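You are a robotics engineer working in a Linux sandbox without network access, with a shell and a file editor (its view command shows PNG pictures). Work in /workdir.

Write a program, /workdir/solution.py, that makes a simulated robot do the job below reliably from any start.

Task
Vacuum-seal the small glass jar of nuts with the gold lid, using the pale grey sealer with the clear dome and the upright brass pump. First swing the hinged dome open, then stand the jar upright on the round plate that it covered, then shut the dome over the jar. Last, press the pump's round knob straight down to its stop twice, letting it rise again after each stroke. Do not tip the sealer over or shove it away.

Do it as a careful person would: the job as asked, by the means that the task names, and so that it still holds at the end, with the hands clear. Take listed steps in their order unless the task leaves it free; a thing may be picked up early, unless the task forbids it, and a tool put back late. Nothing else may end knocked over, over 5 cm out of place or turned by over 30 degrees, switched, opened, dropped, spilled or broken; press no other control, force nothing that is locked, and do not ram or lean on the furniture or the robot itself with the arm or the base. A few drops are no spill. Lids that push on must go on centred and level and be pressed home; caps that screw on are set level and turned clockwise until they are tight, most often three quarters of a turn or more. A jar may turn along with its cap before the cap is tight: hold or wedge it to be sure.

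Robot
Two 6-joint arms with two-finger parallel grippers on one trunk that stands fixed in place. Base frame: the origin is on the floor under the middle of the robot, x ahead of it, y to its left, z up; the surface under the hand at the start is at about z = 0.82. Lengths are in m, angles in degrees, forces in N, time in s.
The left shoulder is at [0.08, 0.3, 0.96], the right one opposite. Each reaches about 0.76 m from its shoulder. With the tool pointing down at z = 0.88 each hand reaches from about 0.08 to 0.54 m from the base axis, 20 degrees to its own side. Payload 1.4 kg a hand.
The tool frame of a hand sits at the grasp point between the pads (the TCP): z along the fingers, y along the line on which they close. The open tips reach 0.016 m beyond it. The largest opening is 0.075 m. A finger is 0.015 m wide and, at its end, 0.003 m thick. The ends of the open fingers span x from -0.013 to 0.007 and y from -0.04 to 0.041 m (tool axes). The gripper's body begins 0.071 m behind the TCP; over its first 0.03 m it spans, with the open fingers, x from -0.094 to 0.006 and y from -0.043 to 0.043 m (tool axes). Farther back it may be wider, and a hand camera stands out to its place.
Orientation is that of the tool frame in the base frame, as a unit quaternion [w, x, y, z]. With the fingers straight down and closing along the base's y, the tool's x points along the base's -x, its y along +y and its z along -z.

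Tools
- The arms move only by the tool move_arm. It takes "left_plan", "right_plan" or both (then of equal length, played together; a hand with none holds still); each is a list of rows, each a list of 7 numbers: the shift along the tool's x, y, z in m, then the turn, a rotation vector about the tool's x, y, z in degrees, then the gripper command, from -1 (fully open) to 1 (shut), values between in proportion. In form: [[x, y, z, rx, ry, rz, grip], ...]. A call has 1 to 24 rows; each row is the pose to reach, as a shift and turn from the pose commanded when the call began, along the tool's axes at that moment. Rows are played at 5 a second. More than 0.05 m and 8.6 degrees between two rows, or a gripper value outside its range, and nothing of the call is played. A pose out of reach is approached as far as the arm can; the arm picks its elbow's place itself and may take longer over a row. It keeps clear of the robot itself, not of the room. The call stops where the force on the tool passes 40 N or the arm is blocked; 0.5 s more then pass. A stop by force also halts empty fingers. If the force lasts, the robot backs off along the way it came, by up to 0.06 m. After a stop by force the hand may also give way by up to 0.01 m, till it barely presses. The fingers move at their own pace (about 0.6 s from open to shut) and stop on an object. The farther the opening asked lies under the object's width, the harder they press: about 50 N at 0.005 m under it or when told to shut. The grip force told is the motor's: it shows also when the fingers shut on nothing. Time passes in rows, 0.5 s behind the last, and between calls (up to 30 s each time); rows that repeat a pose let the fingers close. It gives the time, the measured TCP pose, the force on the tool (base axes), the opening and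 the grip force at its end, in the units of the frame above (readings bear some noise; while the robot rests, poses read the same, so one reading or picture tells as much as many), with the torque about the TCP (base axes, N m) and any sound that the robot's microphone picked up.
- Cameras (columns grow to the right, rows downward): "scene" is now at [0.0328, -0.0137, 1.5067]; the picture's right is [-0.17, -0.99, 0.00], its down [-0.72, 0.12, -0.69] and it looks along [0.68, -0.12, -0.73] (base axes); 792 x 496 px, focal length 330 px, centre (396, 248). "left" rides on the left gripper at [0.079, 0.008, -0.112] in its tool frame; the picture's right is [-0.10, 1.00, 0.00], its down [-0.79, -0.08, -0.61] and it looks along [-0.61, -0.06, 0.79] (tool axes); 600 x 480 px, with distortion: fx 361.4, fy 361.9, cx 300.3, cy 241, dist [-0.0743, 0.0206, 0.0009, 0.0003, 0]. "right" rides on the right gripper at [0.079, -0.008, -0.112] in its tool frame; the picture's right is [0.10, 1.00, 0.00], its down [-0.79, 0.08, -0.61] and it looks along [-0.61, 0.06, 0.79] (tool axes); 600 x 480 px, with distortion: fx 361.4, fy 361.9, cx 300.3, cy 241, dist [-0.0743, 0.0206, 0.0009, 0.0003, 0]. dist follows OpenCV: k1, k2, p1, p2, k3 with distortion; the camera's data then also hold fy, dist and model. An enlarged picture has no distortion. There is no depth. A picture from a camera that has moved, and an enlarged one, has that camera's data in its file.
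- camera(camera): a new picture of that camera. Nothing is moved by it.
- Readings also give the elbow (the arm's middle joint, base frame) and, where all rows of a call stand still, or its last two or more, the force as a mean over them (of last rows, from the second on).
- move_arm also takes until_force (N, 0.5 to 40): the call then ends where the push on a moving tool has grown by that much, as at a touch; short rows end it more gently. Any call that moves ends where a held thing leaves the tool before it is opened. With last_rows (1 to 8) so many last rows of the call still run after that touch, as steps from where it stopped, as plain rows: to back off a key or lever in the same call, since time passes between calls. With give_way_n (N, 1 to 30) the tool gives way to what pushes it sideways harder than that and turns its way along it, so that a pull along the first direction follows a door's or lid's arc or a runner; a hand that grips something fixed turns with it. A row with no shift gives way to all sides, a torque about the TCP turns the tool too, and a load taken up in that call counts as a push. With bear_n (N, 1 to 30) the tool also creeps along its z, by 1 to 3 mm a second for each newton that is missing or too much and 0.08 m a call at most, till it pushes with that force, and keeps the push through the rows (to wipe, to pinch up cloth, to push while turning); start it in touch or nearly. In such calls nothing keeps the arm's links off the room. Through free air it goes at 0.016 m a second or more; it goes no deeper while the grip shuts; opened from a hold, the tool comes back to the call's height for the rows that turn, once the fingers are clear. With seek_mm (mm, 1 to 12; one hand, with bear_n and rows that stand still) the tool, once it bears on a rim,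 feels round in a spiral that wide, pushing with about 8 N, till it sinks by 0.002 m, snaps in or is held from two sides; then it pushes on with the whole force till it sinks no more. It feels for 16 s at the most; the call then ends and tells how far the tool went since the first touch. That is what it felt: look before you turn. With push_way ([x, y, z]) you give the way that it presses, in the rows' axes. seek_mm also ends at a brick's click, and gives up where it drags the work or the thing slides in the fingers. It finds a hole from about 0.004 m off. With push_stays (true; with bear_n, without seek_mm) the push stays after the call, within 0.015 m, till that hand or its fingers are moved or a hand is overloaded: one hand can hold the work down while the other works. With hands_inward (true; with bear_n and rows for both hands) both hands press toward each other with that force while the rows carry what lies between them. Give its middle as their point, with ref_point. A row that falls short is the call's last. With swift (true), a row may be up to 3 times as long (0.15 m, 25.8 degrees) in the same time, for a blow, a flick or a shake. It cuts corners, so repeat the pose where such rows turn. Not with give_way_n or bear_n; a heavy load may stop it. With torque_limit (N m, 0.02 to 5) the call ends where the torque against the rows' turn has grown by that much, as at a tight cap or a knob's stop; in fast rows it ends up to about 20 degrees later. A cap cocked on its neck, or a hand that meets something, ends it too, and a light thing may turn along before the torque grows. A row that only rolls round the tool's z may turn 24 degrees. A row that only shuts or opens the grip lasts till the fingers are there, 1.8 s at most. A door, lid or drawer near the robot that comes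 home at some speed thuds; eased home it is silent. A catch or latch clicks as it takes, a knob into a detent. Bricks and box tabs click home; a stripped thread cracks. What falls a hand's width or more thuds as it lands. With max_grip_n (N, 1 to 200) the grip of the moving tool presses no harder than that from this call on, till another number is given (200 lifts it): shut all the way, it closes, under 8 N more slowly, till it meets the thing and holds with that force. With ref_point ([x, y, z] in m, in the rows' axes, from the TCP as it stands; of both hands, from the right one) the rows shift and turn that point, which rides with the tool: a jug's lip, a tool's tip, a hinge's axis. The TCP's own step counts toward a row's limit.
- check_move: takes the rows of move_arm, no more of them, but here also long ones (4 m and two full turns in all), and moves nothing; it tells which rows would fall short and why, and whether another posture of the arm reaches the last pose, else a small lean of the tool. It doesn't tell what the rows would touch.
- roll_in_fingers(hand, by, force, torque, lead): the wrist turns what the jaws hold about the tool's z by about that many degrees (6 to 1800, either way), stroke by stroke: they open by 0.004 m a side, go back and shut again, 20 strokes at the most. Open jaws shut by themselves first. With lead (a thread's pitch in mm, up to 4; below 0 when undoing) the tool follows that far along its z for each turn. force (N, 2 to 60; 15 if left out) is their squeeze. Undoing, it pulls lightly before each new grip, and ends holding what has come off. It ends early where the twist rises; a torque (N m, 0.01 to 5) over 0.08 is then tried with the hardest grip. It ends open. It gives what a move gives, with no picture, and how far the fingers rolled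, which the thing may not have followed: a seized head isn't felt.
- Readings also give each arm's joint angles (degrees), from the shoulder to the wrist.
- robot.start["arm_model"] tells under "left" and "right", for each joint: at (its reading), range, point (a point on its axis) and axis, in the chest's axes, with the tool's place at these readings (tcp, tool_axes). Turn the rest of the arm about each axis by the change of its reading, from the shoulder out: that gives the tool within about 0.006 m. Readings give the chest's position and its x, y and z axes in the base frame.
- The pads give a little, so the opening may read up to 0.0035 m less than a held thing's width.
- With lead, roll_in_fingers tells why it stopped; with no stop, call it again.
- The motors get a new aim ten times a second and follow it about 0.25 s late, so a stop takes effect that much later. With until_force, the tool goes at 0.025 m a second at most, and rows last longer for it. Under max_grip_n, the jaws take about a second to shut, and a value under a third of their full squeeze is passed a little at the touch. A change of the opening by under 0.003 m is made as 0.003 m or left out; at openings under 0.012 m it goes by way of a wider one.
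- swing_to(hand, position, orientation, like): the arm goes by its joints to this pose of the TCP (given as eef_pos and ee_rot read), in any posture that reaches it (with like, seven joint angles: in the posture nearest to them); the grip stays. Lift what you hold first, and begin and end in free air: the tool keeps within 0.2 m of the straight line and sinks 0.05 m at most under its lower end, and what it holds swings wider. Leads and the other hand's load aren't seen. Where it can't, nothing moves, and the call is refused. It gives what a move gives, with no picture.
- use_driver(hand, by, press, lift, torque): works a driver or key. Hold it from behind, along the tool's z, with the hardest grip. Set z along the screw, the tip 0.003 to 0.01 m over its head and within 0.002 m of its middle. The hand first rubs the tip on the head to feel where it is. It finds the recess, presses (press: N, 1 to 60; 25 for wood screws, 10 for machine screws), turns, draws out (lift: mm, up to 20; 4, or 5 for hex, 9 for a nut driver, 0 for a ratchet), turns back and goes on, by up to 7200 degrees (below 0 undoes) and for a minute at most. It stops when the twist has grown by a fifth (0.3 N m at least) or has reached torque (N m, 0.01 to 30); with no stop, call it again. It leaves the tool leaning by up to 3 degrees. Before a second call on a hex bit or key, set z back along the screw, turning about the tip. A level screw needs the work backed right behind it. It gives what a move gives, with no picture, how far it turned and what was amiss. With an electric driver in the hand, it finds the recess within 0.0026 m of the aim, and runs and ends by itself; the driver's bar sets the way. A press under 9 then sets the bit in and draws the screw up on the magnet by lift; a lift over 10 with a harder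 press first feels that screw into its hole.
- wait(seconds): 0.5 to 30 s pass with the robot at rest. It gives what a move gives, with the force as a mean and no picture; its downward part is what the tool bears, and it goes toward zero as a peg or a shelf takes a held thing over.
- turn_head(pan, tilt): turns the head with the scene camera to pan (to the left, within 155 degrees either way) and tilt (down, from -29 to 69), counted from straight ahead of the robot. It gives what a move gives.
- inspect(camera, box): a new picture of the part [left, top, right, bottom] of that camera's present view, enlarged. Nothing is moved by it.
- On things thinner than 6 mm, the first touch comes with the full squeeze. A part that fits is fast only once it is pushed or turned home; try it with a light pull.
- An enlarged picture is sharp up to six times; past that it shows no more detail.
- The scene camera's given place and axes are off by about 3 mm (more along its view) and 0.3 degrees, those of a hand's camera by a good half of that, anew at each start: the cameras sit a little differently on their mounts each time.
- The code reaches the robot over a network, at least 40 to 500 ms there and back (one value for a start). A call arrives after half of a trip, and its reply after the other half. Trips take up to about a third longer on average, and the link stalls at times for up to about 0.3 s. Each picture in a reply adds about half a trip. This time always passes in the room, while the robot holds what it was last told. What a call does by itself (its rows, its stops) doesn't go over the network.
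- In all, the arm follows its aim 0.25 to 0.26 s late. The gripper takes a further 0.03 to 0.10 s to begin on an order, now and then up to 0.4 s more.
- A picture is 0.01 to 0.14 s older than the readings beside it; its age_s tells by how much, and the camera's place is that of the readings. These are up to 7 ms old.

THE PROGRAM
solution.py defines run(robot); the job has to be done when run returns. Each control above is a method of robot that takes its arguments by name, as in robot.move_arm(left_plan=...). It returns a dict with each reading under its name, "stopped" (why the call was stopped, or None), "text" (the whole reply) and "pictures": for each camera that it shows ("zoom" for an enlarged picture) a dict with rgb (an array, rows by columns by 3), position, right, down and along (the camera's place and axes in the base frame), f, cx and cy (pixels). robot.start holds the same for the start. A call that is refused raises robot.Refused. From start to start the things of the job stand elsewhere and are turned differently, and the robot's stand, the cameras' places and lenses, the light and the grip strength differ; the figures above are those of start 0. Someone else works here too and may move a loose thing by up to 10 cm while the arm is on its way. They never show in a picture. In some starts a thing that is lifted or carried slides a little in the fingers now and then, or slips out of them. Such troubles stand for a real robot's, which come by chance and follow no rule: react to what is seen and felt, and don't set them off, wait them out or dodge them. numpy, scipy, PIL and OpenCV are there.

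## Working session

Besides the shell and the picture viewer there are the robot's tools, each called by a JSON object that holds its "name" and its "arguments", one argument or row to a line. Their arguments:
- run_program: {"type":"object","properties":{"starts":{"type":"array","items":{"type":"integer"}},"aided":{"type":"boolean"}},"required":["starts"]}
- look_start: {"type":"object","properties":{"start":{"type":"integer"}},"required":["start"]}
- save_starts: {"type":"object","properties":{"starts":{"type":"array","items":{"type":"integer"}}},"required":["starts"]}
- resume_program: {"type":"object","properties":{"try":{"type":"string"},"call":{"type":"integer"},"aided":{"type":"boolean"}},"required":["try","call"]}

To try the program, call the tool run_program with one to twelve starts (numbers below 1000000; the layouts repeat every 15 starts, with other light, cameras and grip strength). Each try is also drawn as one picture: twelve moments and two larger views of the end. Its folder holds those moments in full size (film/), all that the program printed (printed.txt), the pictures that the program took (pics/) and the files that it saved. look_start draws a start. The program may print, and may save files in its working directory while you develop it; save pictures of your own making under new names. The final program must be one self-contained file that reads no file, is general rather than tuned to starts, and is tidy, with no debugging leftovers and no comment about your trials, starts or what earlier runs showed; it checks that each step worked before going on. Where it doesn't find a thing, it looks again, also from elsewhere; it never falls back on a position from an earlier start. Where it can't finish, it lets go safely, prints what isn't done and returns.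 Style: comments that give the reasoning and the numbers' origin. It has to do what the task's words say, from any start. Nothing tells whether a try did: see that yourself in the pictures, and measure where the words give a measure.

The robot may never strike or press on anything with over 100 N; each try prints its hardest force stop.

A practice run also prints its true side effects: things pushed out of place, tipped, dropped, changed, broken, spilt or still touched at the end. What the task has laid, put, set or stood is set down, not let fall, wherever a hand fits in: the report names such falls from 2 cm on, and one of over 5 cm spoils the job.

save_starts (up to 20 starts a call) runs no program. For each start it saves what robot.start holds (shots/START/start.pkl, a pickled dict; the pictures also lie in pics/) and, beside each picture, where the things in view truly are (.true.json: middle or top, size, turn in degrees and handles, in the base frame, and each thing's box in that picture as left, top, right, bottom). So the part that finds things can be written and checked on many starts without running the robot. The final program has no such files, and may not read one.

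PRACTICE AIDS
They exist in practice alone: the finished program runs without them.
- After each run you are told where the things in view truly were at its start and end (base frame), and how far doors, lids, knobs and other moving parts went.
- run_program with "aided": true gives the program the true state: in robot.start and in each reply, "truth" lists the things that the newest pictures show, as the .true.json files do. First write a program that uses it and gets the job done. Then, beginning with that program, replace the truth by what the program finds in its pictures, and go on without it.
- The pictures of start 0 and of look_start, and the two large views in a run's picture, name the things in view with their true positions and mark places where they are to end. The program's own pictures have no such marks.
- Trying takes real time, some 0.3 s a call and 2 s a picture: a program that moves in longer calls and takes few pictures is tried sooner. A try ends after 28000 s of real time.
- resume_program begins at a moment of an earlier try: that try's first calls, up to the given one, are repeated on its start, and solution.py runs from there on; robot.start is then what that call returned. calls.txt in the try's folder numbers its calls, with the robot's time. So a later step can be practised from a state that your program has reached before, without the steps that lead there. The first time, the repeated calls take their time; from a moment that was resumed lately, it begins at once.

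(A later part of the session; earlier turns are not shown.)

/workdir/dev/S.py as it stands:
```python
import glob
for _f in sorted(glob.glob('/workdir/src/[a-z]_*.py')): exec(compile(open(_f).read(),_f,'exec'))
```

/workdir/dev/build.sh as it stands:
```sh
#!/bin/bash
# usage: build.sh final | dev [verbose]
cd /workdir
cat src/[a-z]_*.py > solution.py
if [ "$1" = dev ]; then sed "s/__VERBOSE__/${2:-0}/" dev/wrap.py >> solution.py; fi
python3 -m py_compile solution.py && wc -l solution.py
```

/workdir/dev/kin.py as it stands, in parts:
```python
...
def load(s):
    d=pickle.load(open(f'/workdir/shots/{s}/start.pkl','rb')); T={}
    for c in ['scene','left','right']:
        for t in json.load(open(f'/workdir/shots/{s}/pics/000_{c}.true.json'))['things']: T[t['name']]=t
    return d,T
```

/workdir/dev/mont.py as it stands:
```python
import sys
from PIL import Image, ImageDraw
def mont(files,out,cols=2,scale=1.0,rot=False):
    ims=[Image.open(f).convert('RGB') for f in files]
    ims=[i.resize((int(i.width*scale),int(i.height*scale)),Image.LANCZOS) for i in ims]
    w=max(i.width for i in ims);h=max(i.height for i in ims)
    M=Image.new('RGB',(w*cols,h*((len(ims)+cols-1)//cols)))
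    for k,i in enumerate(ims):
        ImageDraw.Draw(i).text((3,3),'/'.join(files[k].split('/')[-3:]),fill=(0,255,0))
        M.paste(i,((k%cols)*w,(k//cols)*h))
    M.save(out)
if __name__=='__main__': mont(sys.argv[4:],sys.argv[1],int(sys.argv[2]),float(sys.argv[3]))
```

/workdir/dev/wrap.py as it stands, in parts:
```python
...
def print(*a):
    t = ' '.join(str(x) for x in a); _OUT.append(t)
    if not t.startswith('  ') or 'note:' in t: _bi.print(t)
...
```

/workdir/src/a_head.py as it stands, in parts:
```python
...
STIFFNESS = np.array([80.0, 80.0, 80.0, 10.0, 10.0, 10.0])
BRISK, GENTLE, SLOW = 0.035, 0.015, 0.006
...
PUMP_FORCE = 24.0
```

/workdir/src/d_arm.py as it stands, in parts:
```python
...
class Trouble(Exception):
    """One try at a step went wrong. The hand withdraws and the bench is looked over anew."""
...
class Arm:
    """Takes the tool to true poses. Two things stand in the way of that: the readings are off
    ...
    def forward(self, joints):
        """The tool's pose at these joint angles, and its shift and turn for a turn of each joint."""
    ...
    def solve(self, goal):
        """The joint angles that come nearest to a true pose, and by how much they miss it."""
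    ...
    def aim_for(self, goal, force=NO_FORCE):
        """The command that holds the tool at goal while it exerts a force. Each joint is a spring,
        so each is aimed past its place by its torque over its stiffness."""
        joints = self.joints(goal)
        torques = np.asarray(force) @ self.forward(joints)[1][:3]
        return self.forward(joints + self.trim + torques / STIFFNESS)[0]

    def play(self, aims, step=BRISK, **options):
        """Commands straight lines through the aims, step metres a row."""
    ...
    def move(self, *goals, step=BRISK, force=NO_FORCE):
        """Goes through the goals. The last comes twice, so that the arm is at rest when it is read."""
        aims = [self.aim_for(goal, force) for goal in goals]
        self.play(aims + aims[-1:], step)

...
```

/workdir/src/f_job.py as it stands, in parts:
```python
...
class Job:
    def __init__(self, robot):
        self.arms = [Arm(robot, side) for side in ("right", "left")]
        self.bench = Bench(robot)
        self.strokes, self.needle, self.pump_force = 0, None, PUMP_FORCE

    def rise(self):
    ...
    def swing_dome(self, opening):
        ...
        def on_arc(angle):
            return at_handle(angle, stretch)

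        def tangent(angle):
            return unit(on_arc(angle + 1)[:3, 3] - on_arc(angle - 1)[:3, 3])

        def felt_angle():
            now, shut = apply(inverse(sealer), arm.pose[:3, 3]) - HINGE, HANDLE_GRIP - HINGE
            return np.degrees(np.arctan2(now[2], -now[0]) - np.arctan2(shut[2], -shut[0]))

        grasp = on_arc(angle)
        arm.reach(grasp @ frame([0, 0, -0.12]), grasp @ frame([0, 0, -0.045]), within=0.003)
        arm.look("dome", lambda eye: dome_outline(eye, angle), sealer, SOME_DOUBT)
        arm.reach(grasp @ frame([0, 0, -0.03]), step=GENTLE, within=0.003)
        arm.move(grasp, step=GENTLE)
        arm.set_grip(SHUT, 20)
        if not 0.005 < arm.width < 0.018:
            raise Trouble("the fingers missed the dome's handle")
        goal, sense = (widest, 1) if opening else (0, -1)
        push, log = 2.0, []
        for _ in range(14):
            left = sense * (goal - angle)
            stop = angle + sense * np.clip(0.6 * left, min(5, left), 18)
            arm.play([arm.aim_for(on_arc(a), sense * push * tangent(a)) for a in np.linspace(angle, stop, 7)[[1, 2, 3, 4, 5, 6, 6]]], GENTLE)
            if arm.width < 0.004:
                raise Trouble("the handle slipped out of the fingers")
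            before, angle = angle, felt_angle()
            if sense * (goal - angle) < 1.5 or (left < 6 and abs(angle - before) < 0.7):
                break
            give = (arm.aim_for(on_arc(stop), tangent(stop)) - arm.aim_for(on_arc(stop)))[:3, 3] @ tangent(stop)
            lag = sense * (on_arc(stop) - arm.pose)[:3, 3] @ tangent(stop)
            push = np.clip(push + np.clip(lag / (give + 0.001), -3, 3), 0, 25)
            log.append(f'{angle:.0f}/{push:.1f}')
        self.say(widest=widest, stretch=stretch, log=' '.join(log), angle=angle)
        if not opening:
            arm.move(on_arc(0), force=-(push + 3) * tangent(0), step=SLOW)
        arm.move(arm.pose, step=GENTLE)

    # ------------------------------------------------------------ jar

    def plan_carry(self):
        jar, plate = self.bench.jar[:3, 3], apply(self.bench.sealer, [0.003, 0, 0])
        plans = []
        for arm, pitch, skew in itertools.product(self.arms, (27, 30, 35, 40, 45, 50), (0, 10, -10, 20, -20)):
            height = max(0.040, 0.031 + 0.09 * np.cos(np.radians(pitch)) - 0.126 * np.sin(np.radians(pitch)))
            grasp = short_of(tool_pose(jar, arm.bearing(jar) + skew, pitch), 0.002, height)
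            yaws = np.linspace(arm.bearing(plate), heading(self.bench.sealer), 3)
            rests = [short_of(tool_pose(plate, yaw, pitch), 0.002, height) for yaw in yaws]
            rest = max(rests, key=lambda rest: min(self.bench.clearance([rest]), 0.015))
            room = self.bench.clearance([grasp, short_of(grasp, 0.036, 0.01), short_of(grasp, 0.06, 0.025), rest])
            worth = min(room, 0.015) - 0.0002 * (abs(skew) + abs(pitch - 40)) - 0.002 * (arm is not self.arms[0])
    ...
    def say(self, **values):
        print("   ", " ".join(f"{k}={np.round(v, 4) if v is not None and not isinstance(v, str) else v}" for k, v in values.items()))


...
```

View /workdir/tmp/m.png

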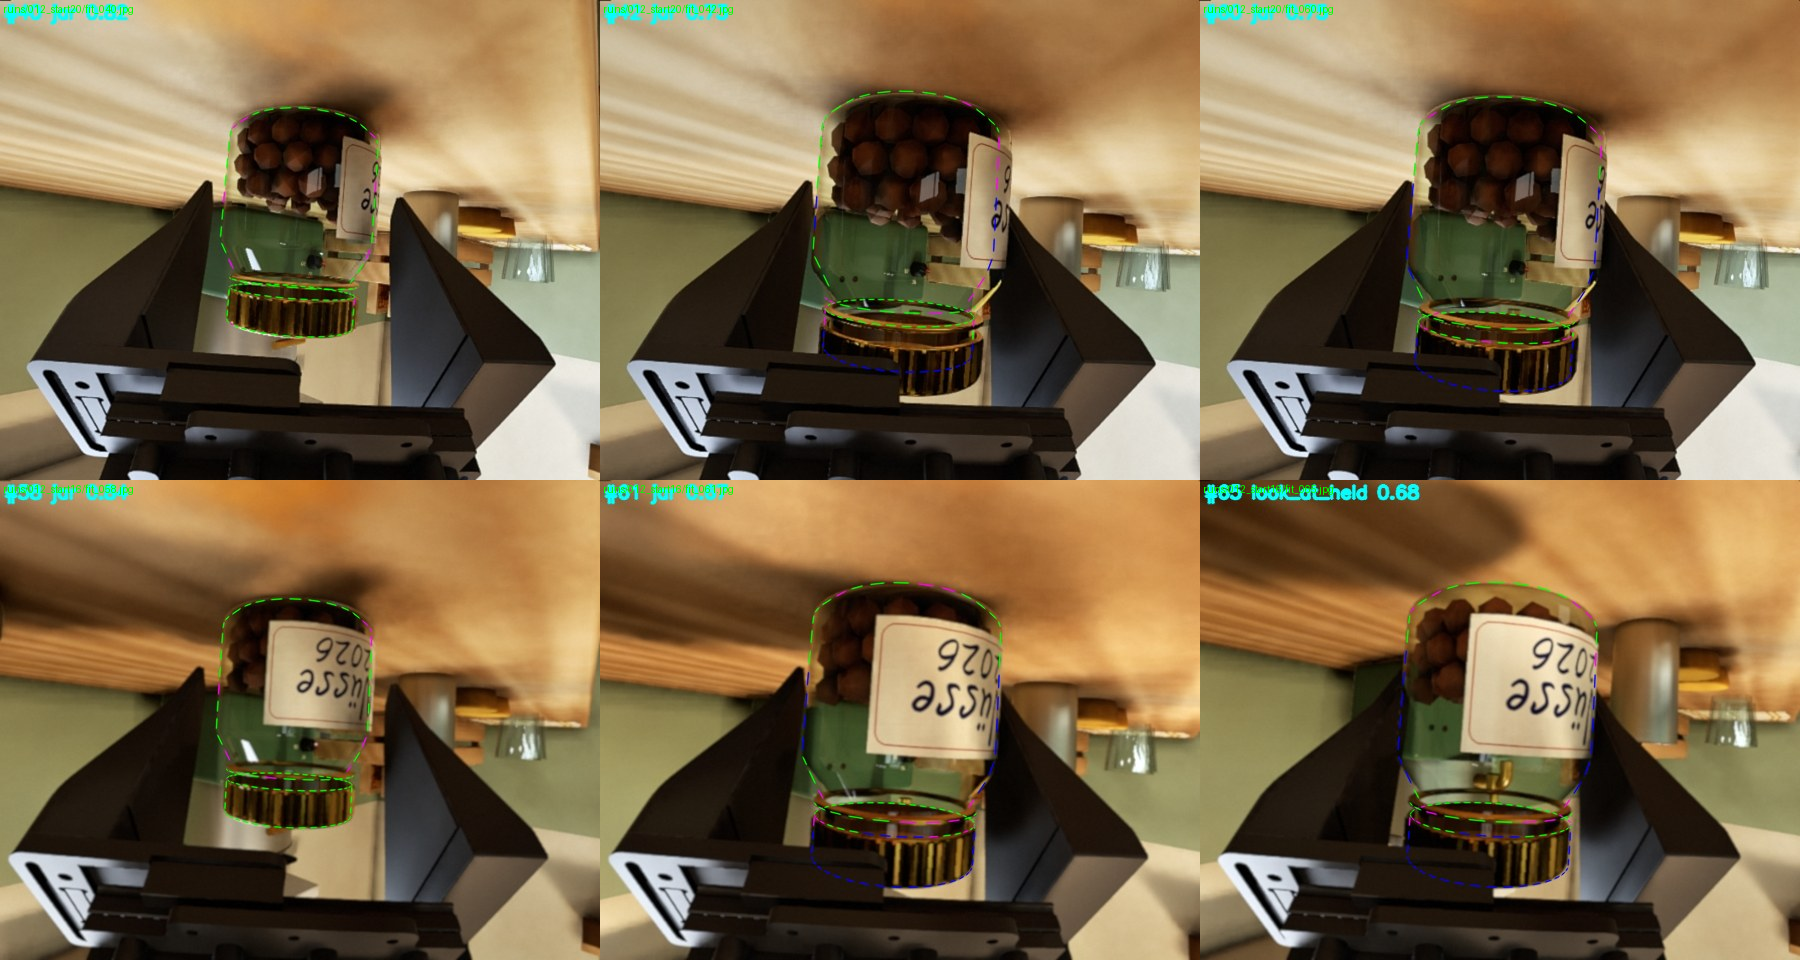

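```bash
cd /workdir; cat > dev/lag.py <<'EOF'
import pickle, sys, glob, numpy as np
from scipy.spatial.transform import Rotation as R
np.set_printoptions(precision=3, suppress=True, linewidth=200)
def pose(e,s):
    w,x,y,z=e[s+'_ee_rot']; T=np.eye(4); T[:3,:3]=R.from_quat([x,y,z,w]).as_matrix(); T[:3,3]=e[s+'_eef_pos']; return T
for d in sys.argv[1:]:
    log=pickle.load(open(d+'/log.pkl','rb'))
    aim={s:pose(log[0][2],s) for s in('left','right')}; ok={s:True for s in aim}; last=dict(aim)
    for i,(n,k,e) in enumerate(log):
        if n=='swing_to':
            s=k['hand']; w,x,y,z=k['orientation']; T=np.eye(4); T[:3,:3]=R.from_quat([x,y,z,w]).as_matrix(); T[:3,3]=k['position']; aim[s]=T; ok[s]=True
        if n!='move_arm': continue
        for s in aim:
            if s+'_plan' not in k: continue
            r=np.array(k[s+'_plan']); Ts=[]
            for row in r:
                T=np.eye(4); T[:3,:3]=R.from_rotvec(row[3:6],degrees=True).as_matrix(); T[:3,3]=row[:3]; Ts.append(aim[s]@T)
            m=pose(e,s); lag=np.linalg.norm(Ts[-1][:3,3]-m[:3,3]); 
            rot=np.degrees(R.from_matrix(Ts[-1][:3,:3].T@m[:3,:3]).magnitude())
            if ok[s] and (lag>0.055 or e['stopped']):
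                print(d[5:], i, s, f'rows={len(r)} lag={lag:.3f} rot={rot:.1f} moved={np.linalg.norm(m[:3,3]-last[s][:3,3]):.3f} aimmoved={np.linalg.norm(Ts[-1][:3,3]-aim[s][:3,3]):.3f}', (e['stopped'] or '')[:60], f'dt={e["time"]-t0:.1f}')
            aim[s]=Ts[-1]; last[s]=m
            if e['stopped']: ok[s]=False
        t0=e['time']
EOF
python3 dev/lag.py runs/012_* runs/011_* runs/010_*
```

```text
012_start16 17 right rows=9 lag=0.065 rot=10.9 moved=0.015 aimmoved=0.081  dt=2.4
012_start16 18 right rows=8 lag=0.087 rot=15.9 moved=0.027 aimmoved=0.049 stopped in row 8 (right hand): the arm was blocked; the comm dt=2.8
012_start17 17 right rows=8 lag=0.060 rot=10.2 moved=0.019 aimmoved=0.080  dt=2.3
012_start17 99 right rows=22 lag=0.026 rot=12.9 moved=0.012 aimmoved=0.026 stopped in row 13 (right hand): the arm was blocked (hand on dt=3.3
012_start20 113 right rows=22 lag=0.033 rot=12.3 moved=0.017 aimmoved=0.026 stopped in row 13 (right hand): the arm was blocked (hand on dt=3.3
011_start1 16 right rows=9 lag=0.060 rot=10.2 moved=0.018 aimmoved=0.081  dt=2.4
011_start1 97 right rows=23 lag=0.023 rot=11.4 moved=0.009 aimmoved=0.026 stopped in row 12 (right hand): the arm was blocked (hand on dt=2.9
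011_start1 108 right rows=22 lag=0.043 rot=8.7 moved=0.009 aimmoved=0.026 stopped in row 12 (right hand): the arm was blocked (hand on dt=2.8
011_start12 97 right rows=22 lag=0.028 rot=12.2 moved=0.014 aimmoved=0.026 stopped in row 11 (right hand): the arm was blocked (hand on dt=3.1
011_start12 109 right rows=22 lag=0.028 rot=10.3 moved=0.010 aimmoved=0.026 stopped in row 12 (right hand): the arm was blocked (hand on dt=3.2
011_start3 97 right rows=22 lag=0.029 rot=11.4 moved=0.009 aimmoved=0.026 stopped in row 11 (right hand): the arm was blocked (hand on dt=2.8
011_start3 104 right rows=22 lag=0.030 rot=11.2 moved=0.011 aimmoved=0.026 stopped in row 12 (right hand): the arm was blocked (hand on dt=2.8
010_start0 14 right rows=8 lag=0.064 rot=10.8 moved=0.015 aimmoved=0.079  dt=2.4
010_start0 88 right rows=24 lag=0.053 rot=20.9 moved=0.009 aimmoved=0.048 stopped in row 11 (right hand): the arm was blocked (hand on dt=2.9
```

```bash
cd /workdir; python3 - <<'EOF'
import pickle, numpy as np
np.set_printoptions(precision=4, suppress=True, linewidth=200)
log=pickle.load(open('runs/012_start16/log.pkl','rb'))
print(np.array(log[17][1]['right_plan'])); print(np.array(log[18][1]['right_plan']))
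print(log[17][2]['text']); print(log[18][2]['text'])
rows=log[18][1]['right_plan']
open('solution.py','w').write(f'''
import numpy as np
from scipy.spatial.transform import Rotation as R
rows={rows!r}
def T(r):
    M=np.eye(4); M[:3,:3]=R.from_rotvec(r[3:6],degrees=True).as_matrix(); M[:3,3]=r[:3]; return M
def run(robot):
    a=np.eye(4)
    for r in rows+rows[-1:]:
        M=np.linalg.inv(a)@T(r); a=T(r)
        o=robot.move_arm(right_plan=[list(M[:3,3])+list(R.from_matrix(M[:3,:3]).as_rotvec(degrees=True))+[1]])
        print(o['time'], o['right_eef_pos'], o['right_wrist_force'], o['right_joint angles'], o['stopped'], [t.get('now') for t in o['truth'] if t['name']=='vacuum bell'])
        if o['stopped']: break
    robot.camera(camera='right'); robot.inspect(camera='scene', box=[330,130,530,255])
''')
EOF
sed -n 15,22p runs/012_start16/calls.txt | cut -c1-200
```

```text
[[-0.0101  0.0011 -0.0016 -0.282  -1.4733  0.462   1.    ]
 [-0.0202  0.0023 -0.0033 -0.564  -2.9466  0.924   1.    ]
 [-0.0302  0.0034 -0.0049 -0.846  -4.42    1.386   1.    ]
 [-0.0403  0.0035 -0.0076 -1.1935 -5.5625  1.1927  1.    ]
 [-0.0503  0.0034 -0.0097 -1.5415 -6.6909  0.9949  1.    ]
 [-0.0603  0.0034 -0.0112 -1.8898 -7.8048  0.7924  1.    ]
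 [-0.0702  0.0033 -0.0123 -2.2384 -8.9038  0.5853  1.    ]
 [-0.08    0.0031 -0.0128 -2.5874 -9.9875  0.3736  1.    ]
 [-0.08    0.0031 -0.0128 -2.5874 -9.9875  0.3736  1.    ]]
[[-0.      0.0018 -0.001   0.3763 -0.8334  1.5594  1.    ]
 [-0.      0.0035 -0.0021  0.7526 -1.6667  3.1189  1.    ]
 [-0.0105  0.0031 -0.0024  0.4269 -2.8441  2.9366  1.    ]
 [-0.0206  0.0026 -0.0023  0.104  -3.9839  2.7332  1.    ]
 [-0.0305  0.0021 -0.0016 -0.2162 -5.0852  2.5092  1.    ]
 [-0.04    0.0015 -0.0003 -0.5337 -6.1473  2.2652  1.    ]
 [-0.0491  0.0008  0.0014 -0.8485 -7.169   2.0022  1.    ]
 [-0.0491  0.0008  0.0014 -0.8485 -7.169   2.0022  1.    ]]
time: 26.9
left_eef_pos: [0.2802, 0.2991, 1.0605]
left_ee_rot: [0.258, 0.002, 0.966, -0.004]
left_wrist_force: [0.3, -0.4, 0.5]
left_wrist_torque: [0.02, 0.02, -0.01]
left_gripper_width: 0.075
left_finger_force: 0.0
left_joint angles: [-0.1, -26.0, 0.0, 108.0, 68.1, 89.6, -0.1]
left_elbow: [-0.0361, 0.2999, 1.1973]
right_eef_pos: [0.5693, -0.0661, 0.9328]
right_ee_rot: [0.492, -0.025, 0.87, 0.008]
right_wrist_force: [-0.7, 3.4, -4.2]
right_wrist_torque: [-0.12, 0.24, -0.42]
right_gripper_width: 0.0114
right_finger_force: 22.7
right_joint angles: [30.4, 30.7, 0.0, 93.9, -0.4, 113.6, 14.5]
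right_elbow: [0.193, -0.222, 1.187]
right joints allow a turn about the tool's z of: [100.0, -130.0]
chest position: [0.0, 0.0, 0.9599]
chest axes: [[1.0, 0.0, 0.0], [0.0, 1.0, 0.0], [0.0, 0.0, 1.0]]
head pan, tilt: [0.0, 50.1]
time: 29.7
left_eef_pos: [0.2801, 0.2988, 1.0603]
left_ee_rot: [0.258, 0.002, 0.966, -0.004]
left_wrist_force: [-1.4, -0.4, 0.0]
left_wrist_torque: [0.0, 0.0, -0.02]
left_gripper_width: 0.075
left_finger_force: 0.1
left_joint angles: [0.0, -26.0, 0.0, 108.0, 68.1, 89.5, -0.1]
left_elbow: [-0.0361, 0.2999, 1.1973]
right_eef_pos: [0.5781, -0.0651, 0.9584]
right_ee_rot: [0.513, -0.029, 0.858, 0.009]
right_wrist_force: [0.9, 1.4, -1.1]
right_wrist_torque: [-0.06, 0.13, -0.16]
right_gripper_width: 0.0114
right_finger_force: 19.5
right_joint angles: [30.2, 29.6, 0.0, 91.5, 0.1, 113.8, 12.8]
right_elbow: [0.1901, -0.2239, 1.1901]
right joints allow a turn about the tool's z of: [100.0, -130.0]
chest position: [0.0001, 0.0, 0.9599]
chest axes: [[1.0, 0.0, -0.0001], [0.0, 1.0, 0.0], [0.0001, 0.0, 1.0]]
head pan, tilt: [0.0, 50.1]
stops so far: 1
stopped in row 8 (right hand): the arm was blocked; the commanded pose is now the measured one
15 19.9 s move_arm
16 24.5 s move_arm
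17 26.9 s move_arm
18 29.7 s move_arm
19 31.3 s move_arm
20 33.5 s move_arm
21 36.7 s move_arm
22 37.5 s swing_to
```

{"name": "resume_program", "arguments": {
  "try": "012_start16",
  "call": 17,
  "aided": true
}}

```text
start 16: the program ran to its end; ended at 29 s after 3 calls; force stops 0; side effects: vacuum bell lid is still touched; picture: runs/013_start16/film.png
truly, at the start (base frame, m): vacuum bell middle [0.657, -0.07, 0.925], turned to -0.0 degrees (shut 0.0, open 88.0); nut jar middle [0.478, 0.122, 0.864], turned -77.0 degrees; vacuum bell plate top [0.661, -0.07, 0.85], turned -90.0 degrees; vacuum pump middle [0.681, -0.195, 1.026], slid to -0.0 (shut 0.0, open 0.065); candle mould middle [0.48, 0.3, 0.865], turned 90.0 degrees; crown cap middle [0.459, -0.32, 0.823], turned 90.0 degrees; crown cap middle [0.469, -0.365, 0.823], turned 90.0 degrees; beeswax cake middle [0.47, 0.395, 0.831], turned 90.0 degrees; crown cap middle [0.468, -0.41, 0.823], turned 90.0 degrees; crown cap middle [0.467, -0.455, 0.823], turned 90.0 degrees; uncapped cider bottle middle [0.58, -0.335, 0.915], turned -90.0 degrees; nut jar lid middle [0.478, 0.122, 0.905], turned -77.0 degrees; beeswax cake middle [0.47, 0.47, 0.831], turned 90.0 degrees; uncapped cider bottle middle [0.58, -0.41, 0.915], turned -90.0 degrees; press bench crown cap drawer middle [0.548, 0.393, 0.688], slid to 0.0 (shut 0.0, open 0.344); vent button middle [0.561, -0.07, 0.852], slid to -0.0 (shut 0.0, open 0.003)
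truly, at the end (base frame, m): vacuum bell middle [0.66, -0.07, 0.93], turned to 3.3 degrees (shut 0.0, open 88.0); nut jar middle [0.478, 0.122, 0.864], turned -77.0 degrees; vacuum bell plate top [0.661, -0.07, 0.85], turned -90.0 degrees; vacuum pump middle [0.681, -0.195, 1.026], slid to -0.0 (shut 0.0, open 0.065); vent button middle [0.561, -0.07, 0.852], slid to -0.0 (shut 0.0, open 0.003); jar vacuum bell middle [0.651, -0.11, 0.89], turned -90.0 degrees; nut jar lid middle [0.478, 0.122, 0.905], turned -77.0 degrees; press bench candle drawer middle [0.548, -0.083, 0.688], slid to 0.0 (shut 0.0, open 0.344); uncapped cider bottle middle [0.58, -0.335, 0.915], turned -90.0 degrees; candle mould middle [0.48, 0.3, 0.865], turned 90.0 degrees; crown cap middle [0.459, -0.32, 0.823], turned 90.0 degrees; beeswax cake middle [0.47, 0.395, 0.831], turned 90.0 degrees; uncapped cider bottle middle [0.58, -0.41, 0.915], turned -90.0 degrees; beeswax cake middle [0.47, 0.47, 0.831], turned 90.0 degrees; wax tap middle [0.687, 0.362, 1.003], turned to 0.0 degrees (shut 0.0, open 90.0); crown capper lever middle [0.759, -0.38, 1.173], turned to 0.0 degrees (shut 0.0, open 72.0)
truly, parts that move: vacuum bell turns from 0 (shut) to 88 (open) degrees: -0 at the start, -0 to 3.3 on the way, 3.3 at the end; vacuum pump slides from 0 (shut) to 65 (open) mm: -0 at the start, -0 to -0 on the way, -0 at the end; press bench crown cap drawer slides from 0 (shut) to 344 (open) mm: 0 at the start, 0 to 0 on the way, 0 at the end; vent button slides from 0 (shut) to 3 (open) mm: -0 at the start, -0 to -0 on the way, -0 at the end; wax tap turns from 0 (shut) to 90 (open) degrees: 0 at the start, 0 to 0 on the way, 0 at the end; wax melter dial turns from 0 (shut) to 160 (open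) degrees: 0 at the start, 0 to 0 on the way, 0 at the end; press bench candle drawer slides from 0 (shut) to 344 (open) mm: 0 at the start, 0 to 0 on the way, 0 at the end; crown capper lever turns from 0 (shut) to 72 (open) degrees: 0 at the start, 0 to 0 on the way, 0 at the end
28.2 [0.5672, -0.0647, 0.9302] [0.2, 0.0, -1.3] [30.6, 30.8, 0.0, 94.0, -0.2, 113.5, 15.0] stopped in row 1 (right hand): the arm was blocked; the commanded pose is now the measured one [3.3]
```

```bash
cd /workdir; dev/build.sh dev; cat > dev/domef.py <<'EOF'
import pickle, sys, glob, numpy as np
sys.path.insert(0,'dev')
from S import *
from scipy.spatial.transform import Rotation as R
np.set_printoptions(precision=2, suppress=True, linewidth=200)
def pose(e,s):
    w,x,y,z=e[s+'_ee_rot']; T=np.eye(4); T[:3,:3]=R.from_quat([x,y,z,w]).as_matrix(); T[:3,3]=e[s+'_eef_pos']; return T
class Rb: pass
st=pickle.load(open('shots/0/start.pkl','rb')); rb=Rb(); rb.start=st
arms={s:Arm(rb,s) for s in('left','right')}
for d in sys.argv[1:]:
    log=pickle.load(open(d+'/log.pkl','rb')); print(d)
    aim={s:pose(log[0][2],s) for s in('left','right')}; ok={s:True for s in aim}; a0=0; out=[]
    for i,(n,k,e) in enumerate(log):
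        if n=='swing_to':
            s=k['hand']; w,x,y,z=k['orientation']; T=np.eye(4); T[:3,:3]=R.from_quat([x,y,z,w]).as_matrix(); T[:3,3]=k['position']; aim[s]=T; ok[s]=True
        if n!='move_arm': continue
        for s in aim:
            if s+'_plan' not in k: continue
            row=np.array(k[s+'_plan'])[-1]
            T=np.eye(4); T[:3,:3]=R.from_rotvec(row[3:6],degrees=True).as_matrix(); T[:3,3]=row[:3]; aim[s]=aim[s]@T
            tr={t['name']:t for t in e.get('truth',[])}
            if 0.005<e[s+'_gripper_width']<0.016 and row[6]==1 and 'vacuum bell' in tr and ok[s]:
                b=tr['vacuum bell']; a=b['now']; m=pose(e,s); A=arms[s]
                qa=A.solve(aim[s])[0]; qm=A.solve(m)[0]; J=A.forward(qm)[1]
                r=m[:3,3]-b['pivot']; ax=np.array(b.get('axis',[0,1,0])); t=np.cross(ax,r); t/=np.linalg.norm(t)
                tau=STIFFNESS*(qa-qm); W=np.linalg.solve(J.T,tau)
                Mh=(np.cross(r,W[:3])+W[3:])@ax/0.19
                out.append(f"{a:.0f}:{Mh:.1f}" + ('!' if e['stopped'] else ''))
            if e['stopped']: ok[s]=False
    print('  ',' '.join(out))
EOF
python3 dev/domef.py runs/012_* runs/011_* runs/010_*; python3 -c "
import pickle; l=pickle.load(open('runs/012_start16/log.pkl','rb')); print([t for t in l[17][2]['truth'] if 'bell' in t['name']])"
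```

```text
1053 solution.py
runs/012_start16
   -0:5.5 3:6.3 13:8.8! 13:9.1 26:11.0 44:23.9 61:26.9 73:32.1 77:76.9 80:603.1 80:150.9 80:21.0 65:-18.7 49:-9.6 30:-3.2 10:-2.2 4:4.4 0:1.0 -0:-3.8 -0:11.9
runs/012_start17
   -0:6.7 5:6.5 24:12.8 45:15.3 65:15.1 78:39.0 84:26.6 86:63.1 86:-13.1 86:546.2 71:-22.2 54:-1.5 36:-13.2 16:2.5 10:-0.8 6:0.9 -0:-0.2 -0:8.8
runs/012_start19
   -0:4.0 9:13.7 27:19.4 45:18.8 63:31.3 77:19.4 83:27.9 87:27.5 87:6.1 87:-45.9 72:-21.7 55:-11.4 37:-8.4 13:2.1 1:-2.7 -0:-10.5 -0:-9.8 -0:-10.3 -0:2.3
runs/012_start20
   -0:0.7 9:4.6 32:5.3 52:20.4 70:16.5 82:24.2 87:30.5 88:31.8 88:6.2 88:30.9 73:-17.7 58:-27.3 40:1.3 15:1.5 -0:-5.8 -0:-15.1 -0:-2.9
runs/011_start1
   -0:0.1 5:13.3 26:16.6 46:37.0 61:59.4 68:-1.9 71:81.2 71:21.9 72:97.5 57:9.2 40:-1.5 21:1.0 7:0.4 2:-6.4 -0:-4.9 -0:17.4
runs/011_start12
   -0:8.2 8:9.8 30:21.6 46:4.9 61:23.3 75:18.3 81:1.1 81:11.7 81:20.2 66:-23.4 50:-5.2 28:-12.6 7:-4.3 3:-0.7 -0:-3.1 -0:-4.5 -0:1.5
runs/011_start3
   -0:1.7 8:17.3 26:18.0 45:18.2 65:13.1 78:17.5 84:7.5 86:16.7 87:2.9 87:4.8 72:-17.4 54:-19.4 35:-7.1 13:-8.6 5:-0.9 1:-9.1 -0:-3.0 -0:2.4
runs/010_start0
   -0:-2.8 4:14.2 21:9.9 41:32.4 60:29.0 78:24.9 82:64.1 82:17.5 82:-29.0 67:-34.0 50:-5.0 30:0.3 10:-3.8 2:-1.6 -0:-0.1 -0:16.6
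[{'name': 'vacuum bell', 'centre': [0.66, -0.07, 0.93], 'handles': [[0.564, -0.07, 0.936]], 'moves': 'turns', 'axis': [0.0, 1.0, 0.0], 'pivot': [0.749, -0.07, 0.862], 'now': 3.3, 'shut_open': [0.0, 88.0]}, {'name': 'vacuum bell plate', 'top': [0.661, -0.07, 0.85], 'size': [0.09, 0.09], 'yaw': -90.0}, {'name': 'jar vacuum bell', 'centre': [0.651, -0.11, 0.89], 'size': [0.26, 0.21, 0.14], 'yaw': -90.0, 'tilt': 0, 'foot_top_z': [0.82, 0.96]}]
```

```bash
cd /workdir; sed -i 's|out.append(f"{a:.0f}:{Mh:.1f}"|out.append(f"{a:.0f}:{1000*(aim[s]-m)[:3,3]@t:.0f}"|' dev/domef.py; python3 dev/domef.py runs/012_* runs/011_* runs/010_*
```

```text
runs/012_start16
   -0:-2 3:65 13:87! 13:-0 26:35 44:26 61:14 73:8 77:7 80:7 80:-1 80:1 65:-11 49:-26 30:-36 10:-29 4:-26 0:-21 -0:-47 -0:-6
runs/012_start17
   -0:-2 5:60 24:51 45:32 65:12 78:6 84:4 86:4 86:3 86:1 71:-7 54:-15 36:-21 16:-19 10:-22 6:-24 -0:-30 -0:-5
runs/012_start19
   -0:-0 9:46 27:44 45:37 63:24 77:13 83:8 87:7 87:1 87:-0 72:-15 55:-27 37:-38 13:-25 1:-14 -0:-22 -0:-27 -0:-45 -0:-5
runs/012_start20
   -0:2 9:52 32:38 52:27 70:17 82:8 87:6 88:8 88:4 88:2 73:-12 58:-29 40:-43 15:-28 -0:-10 -0:-47 -0:-4
runs/011_start1
   -0:-3 5:60 26:36 46:20 61:10 68:5 71:4 71:1 72:2 57:-12 40:-27 21:-33 7:-25 2:-22 -0:-45 -0:-5
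runs/011_start12
   -0:1 8:52 30:34 46:29 61:27 75:13 81:7 81:4 81:2 66:-14 50:-29 28:-29 7:-20 3:-20 -0:-21 -0:-42 -0:-3
runs/011_start3
   -0:-2 8:43 26:36 45:26 65:13 78:7 84:5 86:5 87:2 87:1 72:-13 54:-26 35:-32 13:-22 5:-19 1:-18 -0:-33 -0:-3
runs/010_start0
   -0:-1 4:63 21:49 41:34 60:15 78:6 82:6 82:3 82:0 67:-11 50:-24 30:-28 10:-24 2:-23 -0:-41 -0:-4
```

```bash
cd /workdir; ls runs/013_start16/pics; python3 dev/mont.py tmp/m.png 3 1.0 runs/013_start16/pics/*right.png runs/013_start16/pics/*zoom*.png runs/012_start16/fit_013.jpg
```

```text
024_right.json
024_right.png
025_zoom.json
025_zoom.png
```

View /workdir/tmp/m.png

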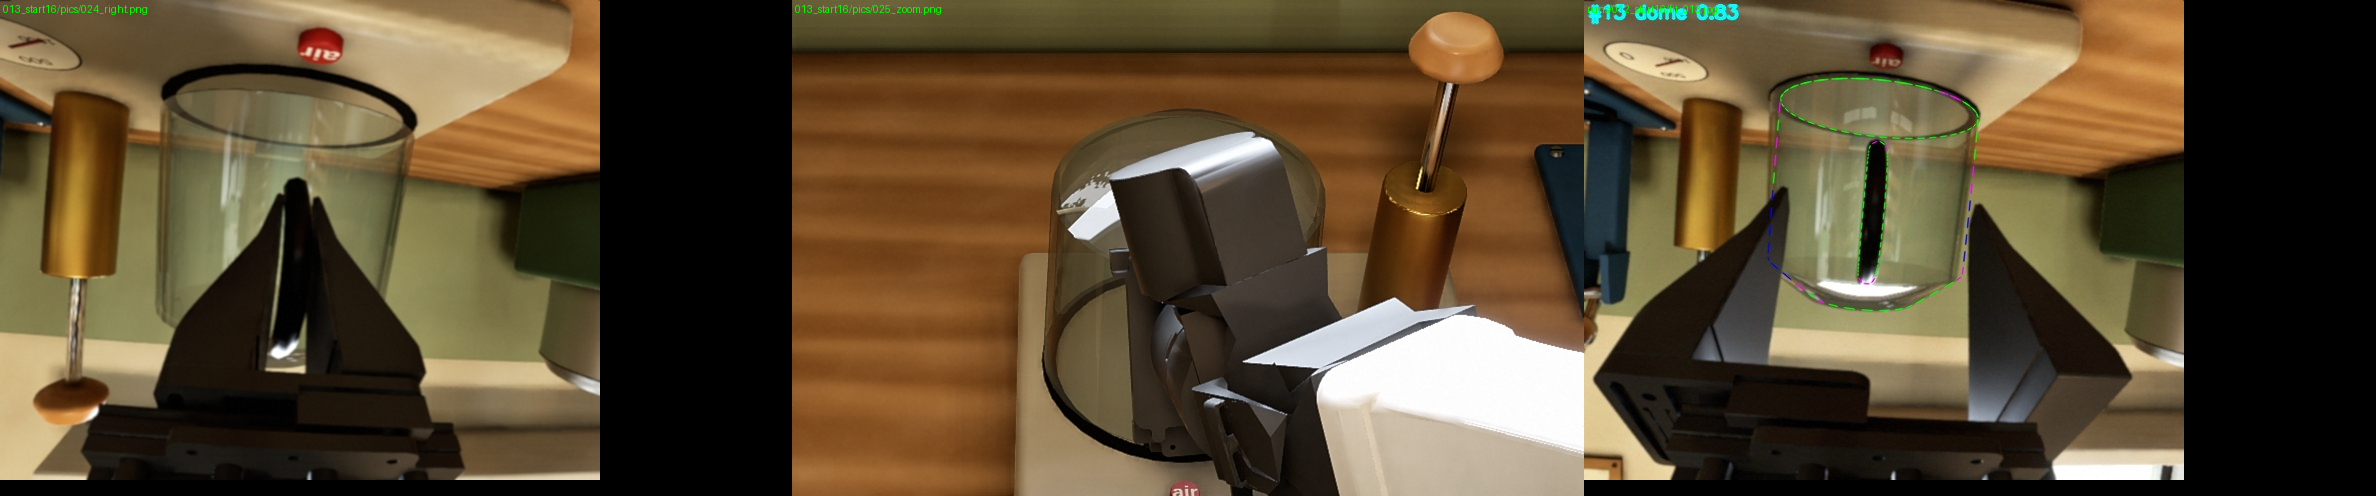

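```bash
cd /workdir; for d in runs/00[2-9]_*; do echo $d $(wc -l < $d/calls.txt) $(python3 - <<EOF
import pickle,os
p='$d/log.pkl'
if os.path.exists(p):
    l=pickle.load(open(p,'rb')); print(sorted({k for c in l for k in c[1] if not k.endswith('plan')}))
EOF
); done; grep -l bear_n dev/*.py; sed -n 85,100p runs/012_start19/calls.txt; grep -n "pump\|needle" runs/012_start19/dev.txt
```

```text
runs/002_start0 10
runs/003_start0 20 ['box', 'camera', 'pan', 'tilt']
runs/004_start0 42 ['box', 'camera', 'max_grip_n', 'pan', 'seconds', 'tilt']
runs/005_start0 123 ['box', 'camera', 'max_grip_n']
runs/006_start0 119 ['camera', 'hand', 'orientation', 'position']
runs/007_start0 114 ['bear_n', 'box', 'camera', 'hand', 'orientation', 'position', 'push_stays', 'push_way', 'seconds']
runs/008_start1 27 ['box', 'camera', 'pan', 'tilt']
runs/008_start11 27 ['box', 'camera', 'pan', 'tilt']
runs/008_start14 27 ['box', 'camera', 'pan', 'tilt']
runs/008_start3 27 ['box', 'camera', 'pan', 'tilt']
runs/008_start4 22 ['box', 'camera', 'pan', 'tilt']
runs/008_start6 27 ['box', 'camera', 'pan', 'tilt']
runs/009_start1 42 ['seconds']
dev/e6.py
85 155.3 s camera
86 155.9 s inspect
87 156.7 s inspect
88 160.7 s move_arm
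89 161.0 s camera
90 164.8 s move_arm
91 165.1 s camera
92 167.1 s move_arm
93 167.4 s camera
94 169.3 s move_arm
95 170.5 s move_arm
96 175.7 s move_arm
97 176.1 s inspect
98 177.5 s move_arm
99 178.7 s move_arm
100 180.0 s move_arm
50:  #87 needle 0.99 [ 0.542 -0.068  0.853]
51:pump
55:  #91 pump 0.85 [-9.8 -4.8 -6.9] [ 0.7 -1.9 -0.3]
57:  #93 pump 0.80 [0.5 0.2 3.5] [ 0.1 -0.7 -0.8]
59:  #97 needle 0.99 [ 0.542 -0.068  0.853]
60:    needle=36.2165 share=0.9791
62:  #101 pump 0.85 [0.5 0.9 0.3] [-0.1 -0.  -0.3]
64:  #104 needle 0.99 [ 0.542 -0.068  0.853]
65:    needle=66.9538 share=0.9731
68:  #111 needle 0.99 [ 0.542 -0.068  0.854]
69:    needle=66.8835 share=-0.0026
```

```bash
cd /workdir; cat dev/e6.py | head -50; cut -c1-260 runs/007_start0/printed.txt | tail -40
```

```text
def run(robot):
    B=Bot(robot)
    try:
        B.call('camera',camera='scene')
        k=Kin(START0,'right')
        pv=np.array(B.truth['vacuum bell']['pivot']); pl=pv+[-0.088,0,-0.012]
        br=lambda p,y:np.degrees(np.arctan2(p[1]-y,p[0]-0.06))
        kn=pl+[0.02,-0.125,0.216]; Rk=tool(br(kn,-0.3),8)
        tip=np.array([0.007,0,-0.008])
        top=kn-Rk@tip
        def reset():
            p,R=B.pose('right'); w=(np.r_[p[:2],max(p[2],top[2])+0.04],R)
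            r=B.call('swing_to',hand='right',position=list(top+[0,0,0.04]),orientation=quat(Rk)); B.cmd['right']=(top+[0,0,0.04],Rk)
            B.go('right',[(top+[0,0,0.0],Rk)],grip=0.85,hold=3,step=0.01)
        def cmd(depth,F):
            q,e=k.ik(top-[0,0,depth],Rk)
            p,R,P,A=k.fk(q,True); J=np.cross(A,p+R@tip-P)
            return k.fk(q+(J@[0,0,-F])/KP)
        def look():
            B.call('camera',camera='right'); B.status('right','   later')
        reset(); look()
        down=[cmd(0,F) for F in (2,4,6)]+[cmd(d,7+d/0.065*10) for d in np.linspace(0,0.065,7)]+[cmd(0.065,19)]
        B.go('right',down+[down[-1]]*6+down[::-2]+[(top+[0,0,0.02],Rk)],step=0.049,ang=8.5,tag='holdtest'); look()
        reset(); look()
        B.zoom('scene',pl+[-0.06,-0.125,0],100)
        for i in range(3):
            R=B.cmd['right'][1]
            r=B.call('move_arm',right_plan=[[0,0,0,0,0,0,0.85]]*16,bear_n=18,push_way=list(R.T@[0,0,-1]),push_stays=True); B.status('right','bear'); look()
            if r['stopped']: break
        B.call('wait',seconds=1); look()
        r=B.call('swing_to',hand='right',position=list(top+[-0.02,0,0.06]),orientation=quat(Rk)); B.cmd['right']=(top+[-0.02,0,0.06],Rk)
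        B.go('right',[((0.28,-0.3,1.15),tool(0,30))])
        B.zoom('scene',pl+[-0.06,-0.125,0],100)
    finally: B.save()
#3  t=133.9 p=[ 0.6133 -0.142   1.0787] ypr=[15.9  7.6  0.2] err=[-1.3  0.6  6.9] [ 0.3 -0.3  0. ] F=[-0.1, 0.1, 2.1] T=[0.0, 0.07, -0.05] w=0.006 g=0.0 dome=-0.0 pump=-0.0 stop=None []
#4    later t=133.9 p=[ 0.6133 -0.142   1.0787] ypr=[15.9  7.6  0.2] err=[-1.3  0.6  6.9] [ 0.3 -0.3  0. ] F=[-0.1, 0.1, 2.1] T=[0.0, 0.07, -0.05] w=0.006 g=0.0 dome=-0.0 pump=-0.0 stop=None ['taken']
#5 holdtest t=139.9 p=[ 0.6117 -0.1427  1.0471] ypr=[15.8 10.2  0.1] err=[24.3  7.6 83.1] [  4.2 -14.5  -0. ] F=[-4.1, -0.5, 5.4] T=[0.02, -0.1, 0.0] w=0.006 g=0.2 dome=-0.0 pump=0.0157 stop=None []
#6 holdtest t=141.3 p=[ 0.6143 -0.14    1.0744] ypr=[16.   9.8  0.2] err=[ -0.3   2.6 -17.4] [-0.3  1.8  0.1] F=[-3.6, -1.4, -2.5] T=[0.09, -0.09, 0.01] w=0.006 g=0.0 dome=-0.0 pump=-0.0 stop=None []
#7    later t=141.3 p=[ 0.6143 -0.14    1.0744] ypr=[16.   9.8  0.2] err=[ -0.3   2.6 -17.4] [-0.3  1.8  0.1] F=[-3.6, -1.4, -2.5] T=[0.09, -0.09, 0.01] w=0.006 g=0.0 dome=-0.0 pump=-0.0 stop=None ['taken']
#9  t=145.0 p=[ 0.613  -0.1422  1.079 ] ypr=[15.9  7.7  0.2] err=[-1.6  0.4  7.2] [ 0.3 -0.3  0. ] F=[0.6, 0.5, 2.1] T=[0.02, 0.07, 0.0] w=0.006 g=0.2 dome=-0.0 pump=-0.0 stop=None []
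#10    later t=145.0 p=[ 0.613  -0.1422  1.079 ] ypr=[15.9  7.7  0.2] err=[-1.6  0.4  7.2] [ 0.3 -0.3  0. ] F=[0.6, 0.5, 2.1] T=[0.02, 0.07, 0.0] w=0.006 g=0.2 dome=-0.0 pump=-0.0 stop=None ['taken']
#13 bear t=150.2 p=[ 0.6216 -0.1393  1.0641] ypr=[15.9 -3.3  0.2] err=[ 7.   3.3 -7.7] [  3.3 -10.8   0.1] F=[-3.4, -1.0, 6.6] T=[-0.04, 0.31, 0.02] w=0.006 g=0.1 dome=-0.0 pump=0.0 stop=None []
#14    later t=150.2 p=[ 0.6216 -0.1393  1.0641] ypr=[15.9 -3.3  0.2] err=[ 7.   3.3 -7.7] [  3.3 -10.8   0.1] F=[-3.4, -1.0, 6.6] T=[-0.04, 0.31, 0.02] w=0.006 g=0.1 dome=-0.0 pump=0.0 stop=None ['taken']
#15 bear t=154.9 p=[ 0.6259 -0.138   1.0754] ypr=[ 15.9 -17.8   0.1] err=[11.3  4.6  3.6] [  7.1 -24.8   0. ] F=[-1.7, 0.2, 3.4] T=[-0.03, 0.25, 0.05] w=0.006 g=1.1 dome=-0.0 pump=-0.0 stop=stopped in row 16 (right hand): the arm was blocked (hand on something
#16    later t=154.9 p=[ 0.6259 -0.138   1.0754] ypr=[ 15.9 -17.8   0.1] err=[11.3  4.6  3.6] [  7.1 -24.8   0. ] F=[-1.7, 0.2, 3.4] T=[-0.03, 0.25, 0.05] w=0.006 g=1.1 dome=-0.0 pump=-0.0 stop=None ['taken']
#18    later t=157.0 p=[ 0.6259 -0.138   1.0756] ypr=[ 15.9 -17.8   0.1] err=[11.3  4.6  3.8] [  7.1 -24.8   0. ] F=[-1.8, -0.1, 3.0] T=[0.03, 0.04, -0.05] w=0.006 g=0.1 dome=-0.0 pump=-0.0 stop=None ['taken']
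#20  t=161.2 p=[ 0.2818 -0.3013  1.1464] ypr=[-0.3 29.7  0.1] err=[ 1.8 -1.3 -3.6] [ 0.1 -0.3 -0.4] F=[1.2, -1.1, -1.9] T=[0.0, -0.14, -0.05] w=0.006 g=0.0 dome=-0.0 pump=-0.0 stop=None ['stops so far: 1']
```

```bash
cd /workdir; cat dev/data.py dev/S.py; python3 - <<'EOF'
import re
p='src/f_job.py'; s=open(p).read()
old=s[s.index("        goal, sense = (widest, 1) if opening else (0, -1)"):s.index("    # ------------------------------------------------------------ jar")]
new='''        goal, sense = (widest, 1) if opening else (0, -1)

        def aim(angle, friction):
            weight = DOME_WEIGHT * np.cos(np.radians(angle + DOME_LEAN))
            return arm.aim_for(on_arc(angle), (sense * friction + weight) * tangent(angle))

        log = []
        for _ in range(10):
            left = sense * (goal - angle)
            span = np.clip(0.6 * left, min(5, left), 50)
            stop = angle + sense * span
            marks = np.linspace(angle, stop, 1 + max(6, int(span / 3)))
            try:
                arm.play([aim(mark, self.friction) for mark in (*marks, stop)], LONGEST_ROW)
            except Trouble:
                self.friction += 3
                raise
            if arm.width < 0.004:
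                raise Trouble("the handle slipped out of the fingers")
            before, angle = angle, felt_angle()
            log.append(f'{angle:.0f}/{self.friction:.1f}')
            if sense * (goal - angle) < 1.5 or (left < 6 and abs(angle - before) < 0.7):
                break
            give = np.linalg.norm((aim(stop, 1) - aim(stop, 0))[:3, 3] @ tangent(stop))
            lag = sense * (on_arc(stop) - arm.pose)[:3, 3] @ tangent(stop)
            self.friction = np.clip(self.friction + np.clip(lag / (give + 0.003), -3, 3), 1, 20)
        self.say(widest=widest, stretch=stretch, log=' '.join(log), angle=angle)
        if not opening:
            arm.play([aim(0, self.friction + 2)] * 2, SLOW)
        arm.move(arm.pose, step=GENTLE)

'''
s=s.replace(old,new).replace("self.strokes, self.needle, self.pump_force = 0, None, PUMP_FORCE","self.strokes, self.needle, self.pump_force = 0, None, PUMP_FORCE\n        self.friction = HINGE_FRICTION").replace("0.0499","LONGEST_ROW")
open(p,'w').write(s)
p='src/a_head.py'; s=open(p).read()
s+="LONGEST_ROW = 0.0499\nHINGE_FRICTION, DOME_WEIGHT, DOME_LEAN = 3.5, 2.2, 36\n"
open(p,'w').write(s)
EOF
dev/build.sh dev
```

```text
import pickle,glob,numpy as np,json,os
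from PIL import Image
from scipy.spatial.transform import Rotation as Rot
np.set_printoptions(precision=4,suppress=True,linewidth=200)
def unquat(q): return Rot.from_quat([q[1],q[2],q[3],q[0]]).as_matrix()
def run_pics(d):
    """list of (cam, pic, readings, truth) for a try's folder"""
    L=pickle.load(open(d+'/log.pkl','rb')); fs=[f for f in sorted(glob.glob(d+'/pics/*.png'))]
    out=[];T={};R={}
    first=[f for f in fs if os.path.basename(f).startswith('000_')]; rest=[f for f in fs if f not in first]
    for i,(n,k,e) in enumerate(L):
        R={**R,**e}
        for t in e.get('truth',[]): T={**T,t['name']:t}
        for c,p in e['pictures'].items():
            f=d+f'/pics/000_{c}.png' if i==0 else rest.pop(0)
            assert c in f,(c,f)
            p={a:(np.array(b,float) if isinstance(b,(list,tuple)) else b) for a,b in p.items()}
            p['rgb']=np.array(Image.open(f).convert('RGB')); p['file']=f
            out.append((k.get('camera',c) if c=='zoom' else c,p,R,T))
    return out
def shot(s):
    d=pickle.load(open(f'/workdir/shots/{s}/start.pkl','rb')); T={}
    for c in ['scene','left','right']:
        for t in json.load(open(f'/workdir/shots/{s}/pics/000_{c}.true.json'))['things']: T[t['name']]=t
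    return d,T
def plate(T): return np.array(T['vacuum bell']['pivot'])+[-0.088,0,-0.012]
def jarfoot(T): return np.r_[T['nut jar']['centre'][:2],T['nut jar']['foot_top_z'][0]]
def by_call(d):
    L=pickle.load(open(d+'/log.pkl','rb')); P=run_pics(d); idx=[i for i,(n,k,e) in enumerate(L) for c in e['pictures']]
    return {i:p for i,p in zip(idx,P)}
import glob
for _f in sorted(glob.glob('/workdir/src/[a-z]_*.py')): exec(compile(open(_f).read(),_f,'exec'))
1067 solution.py
```

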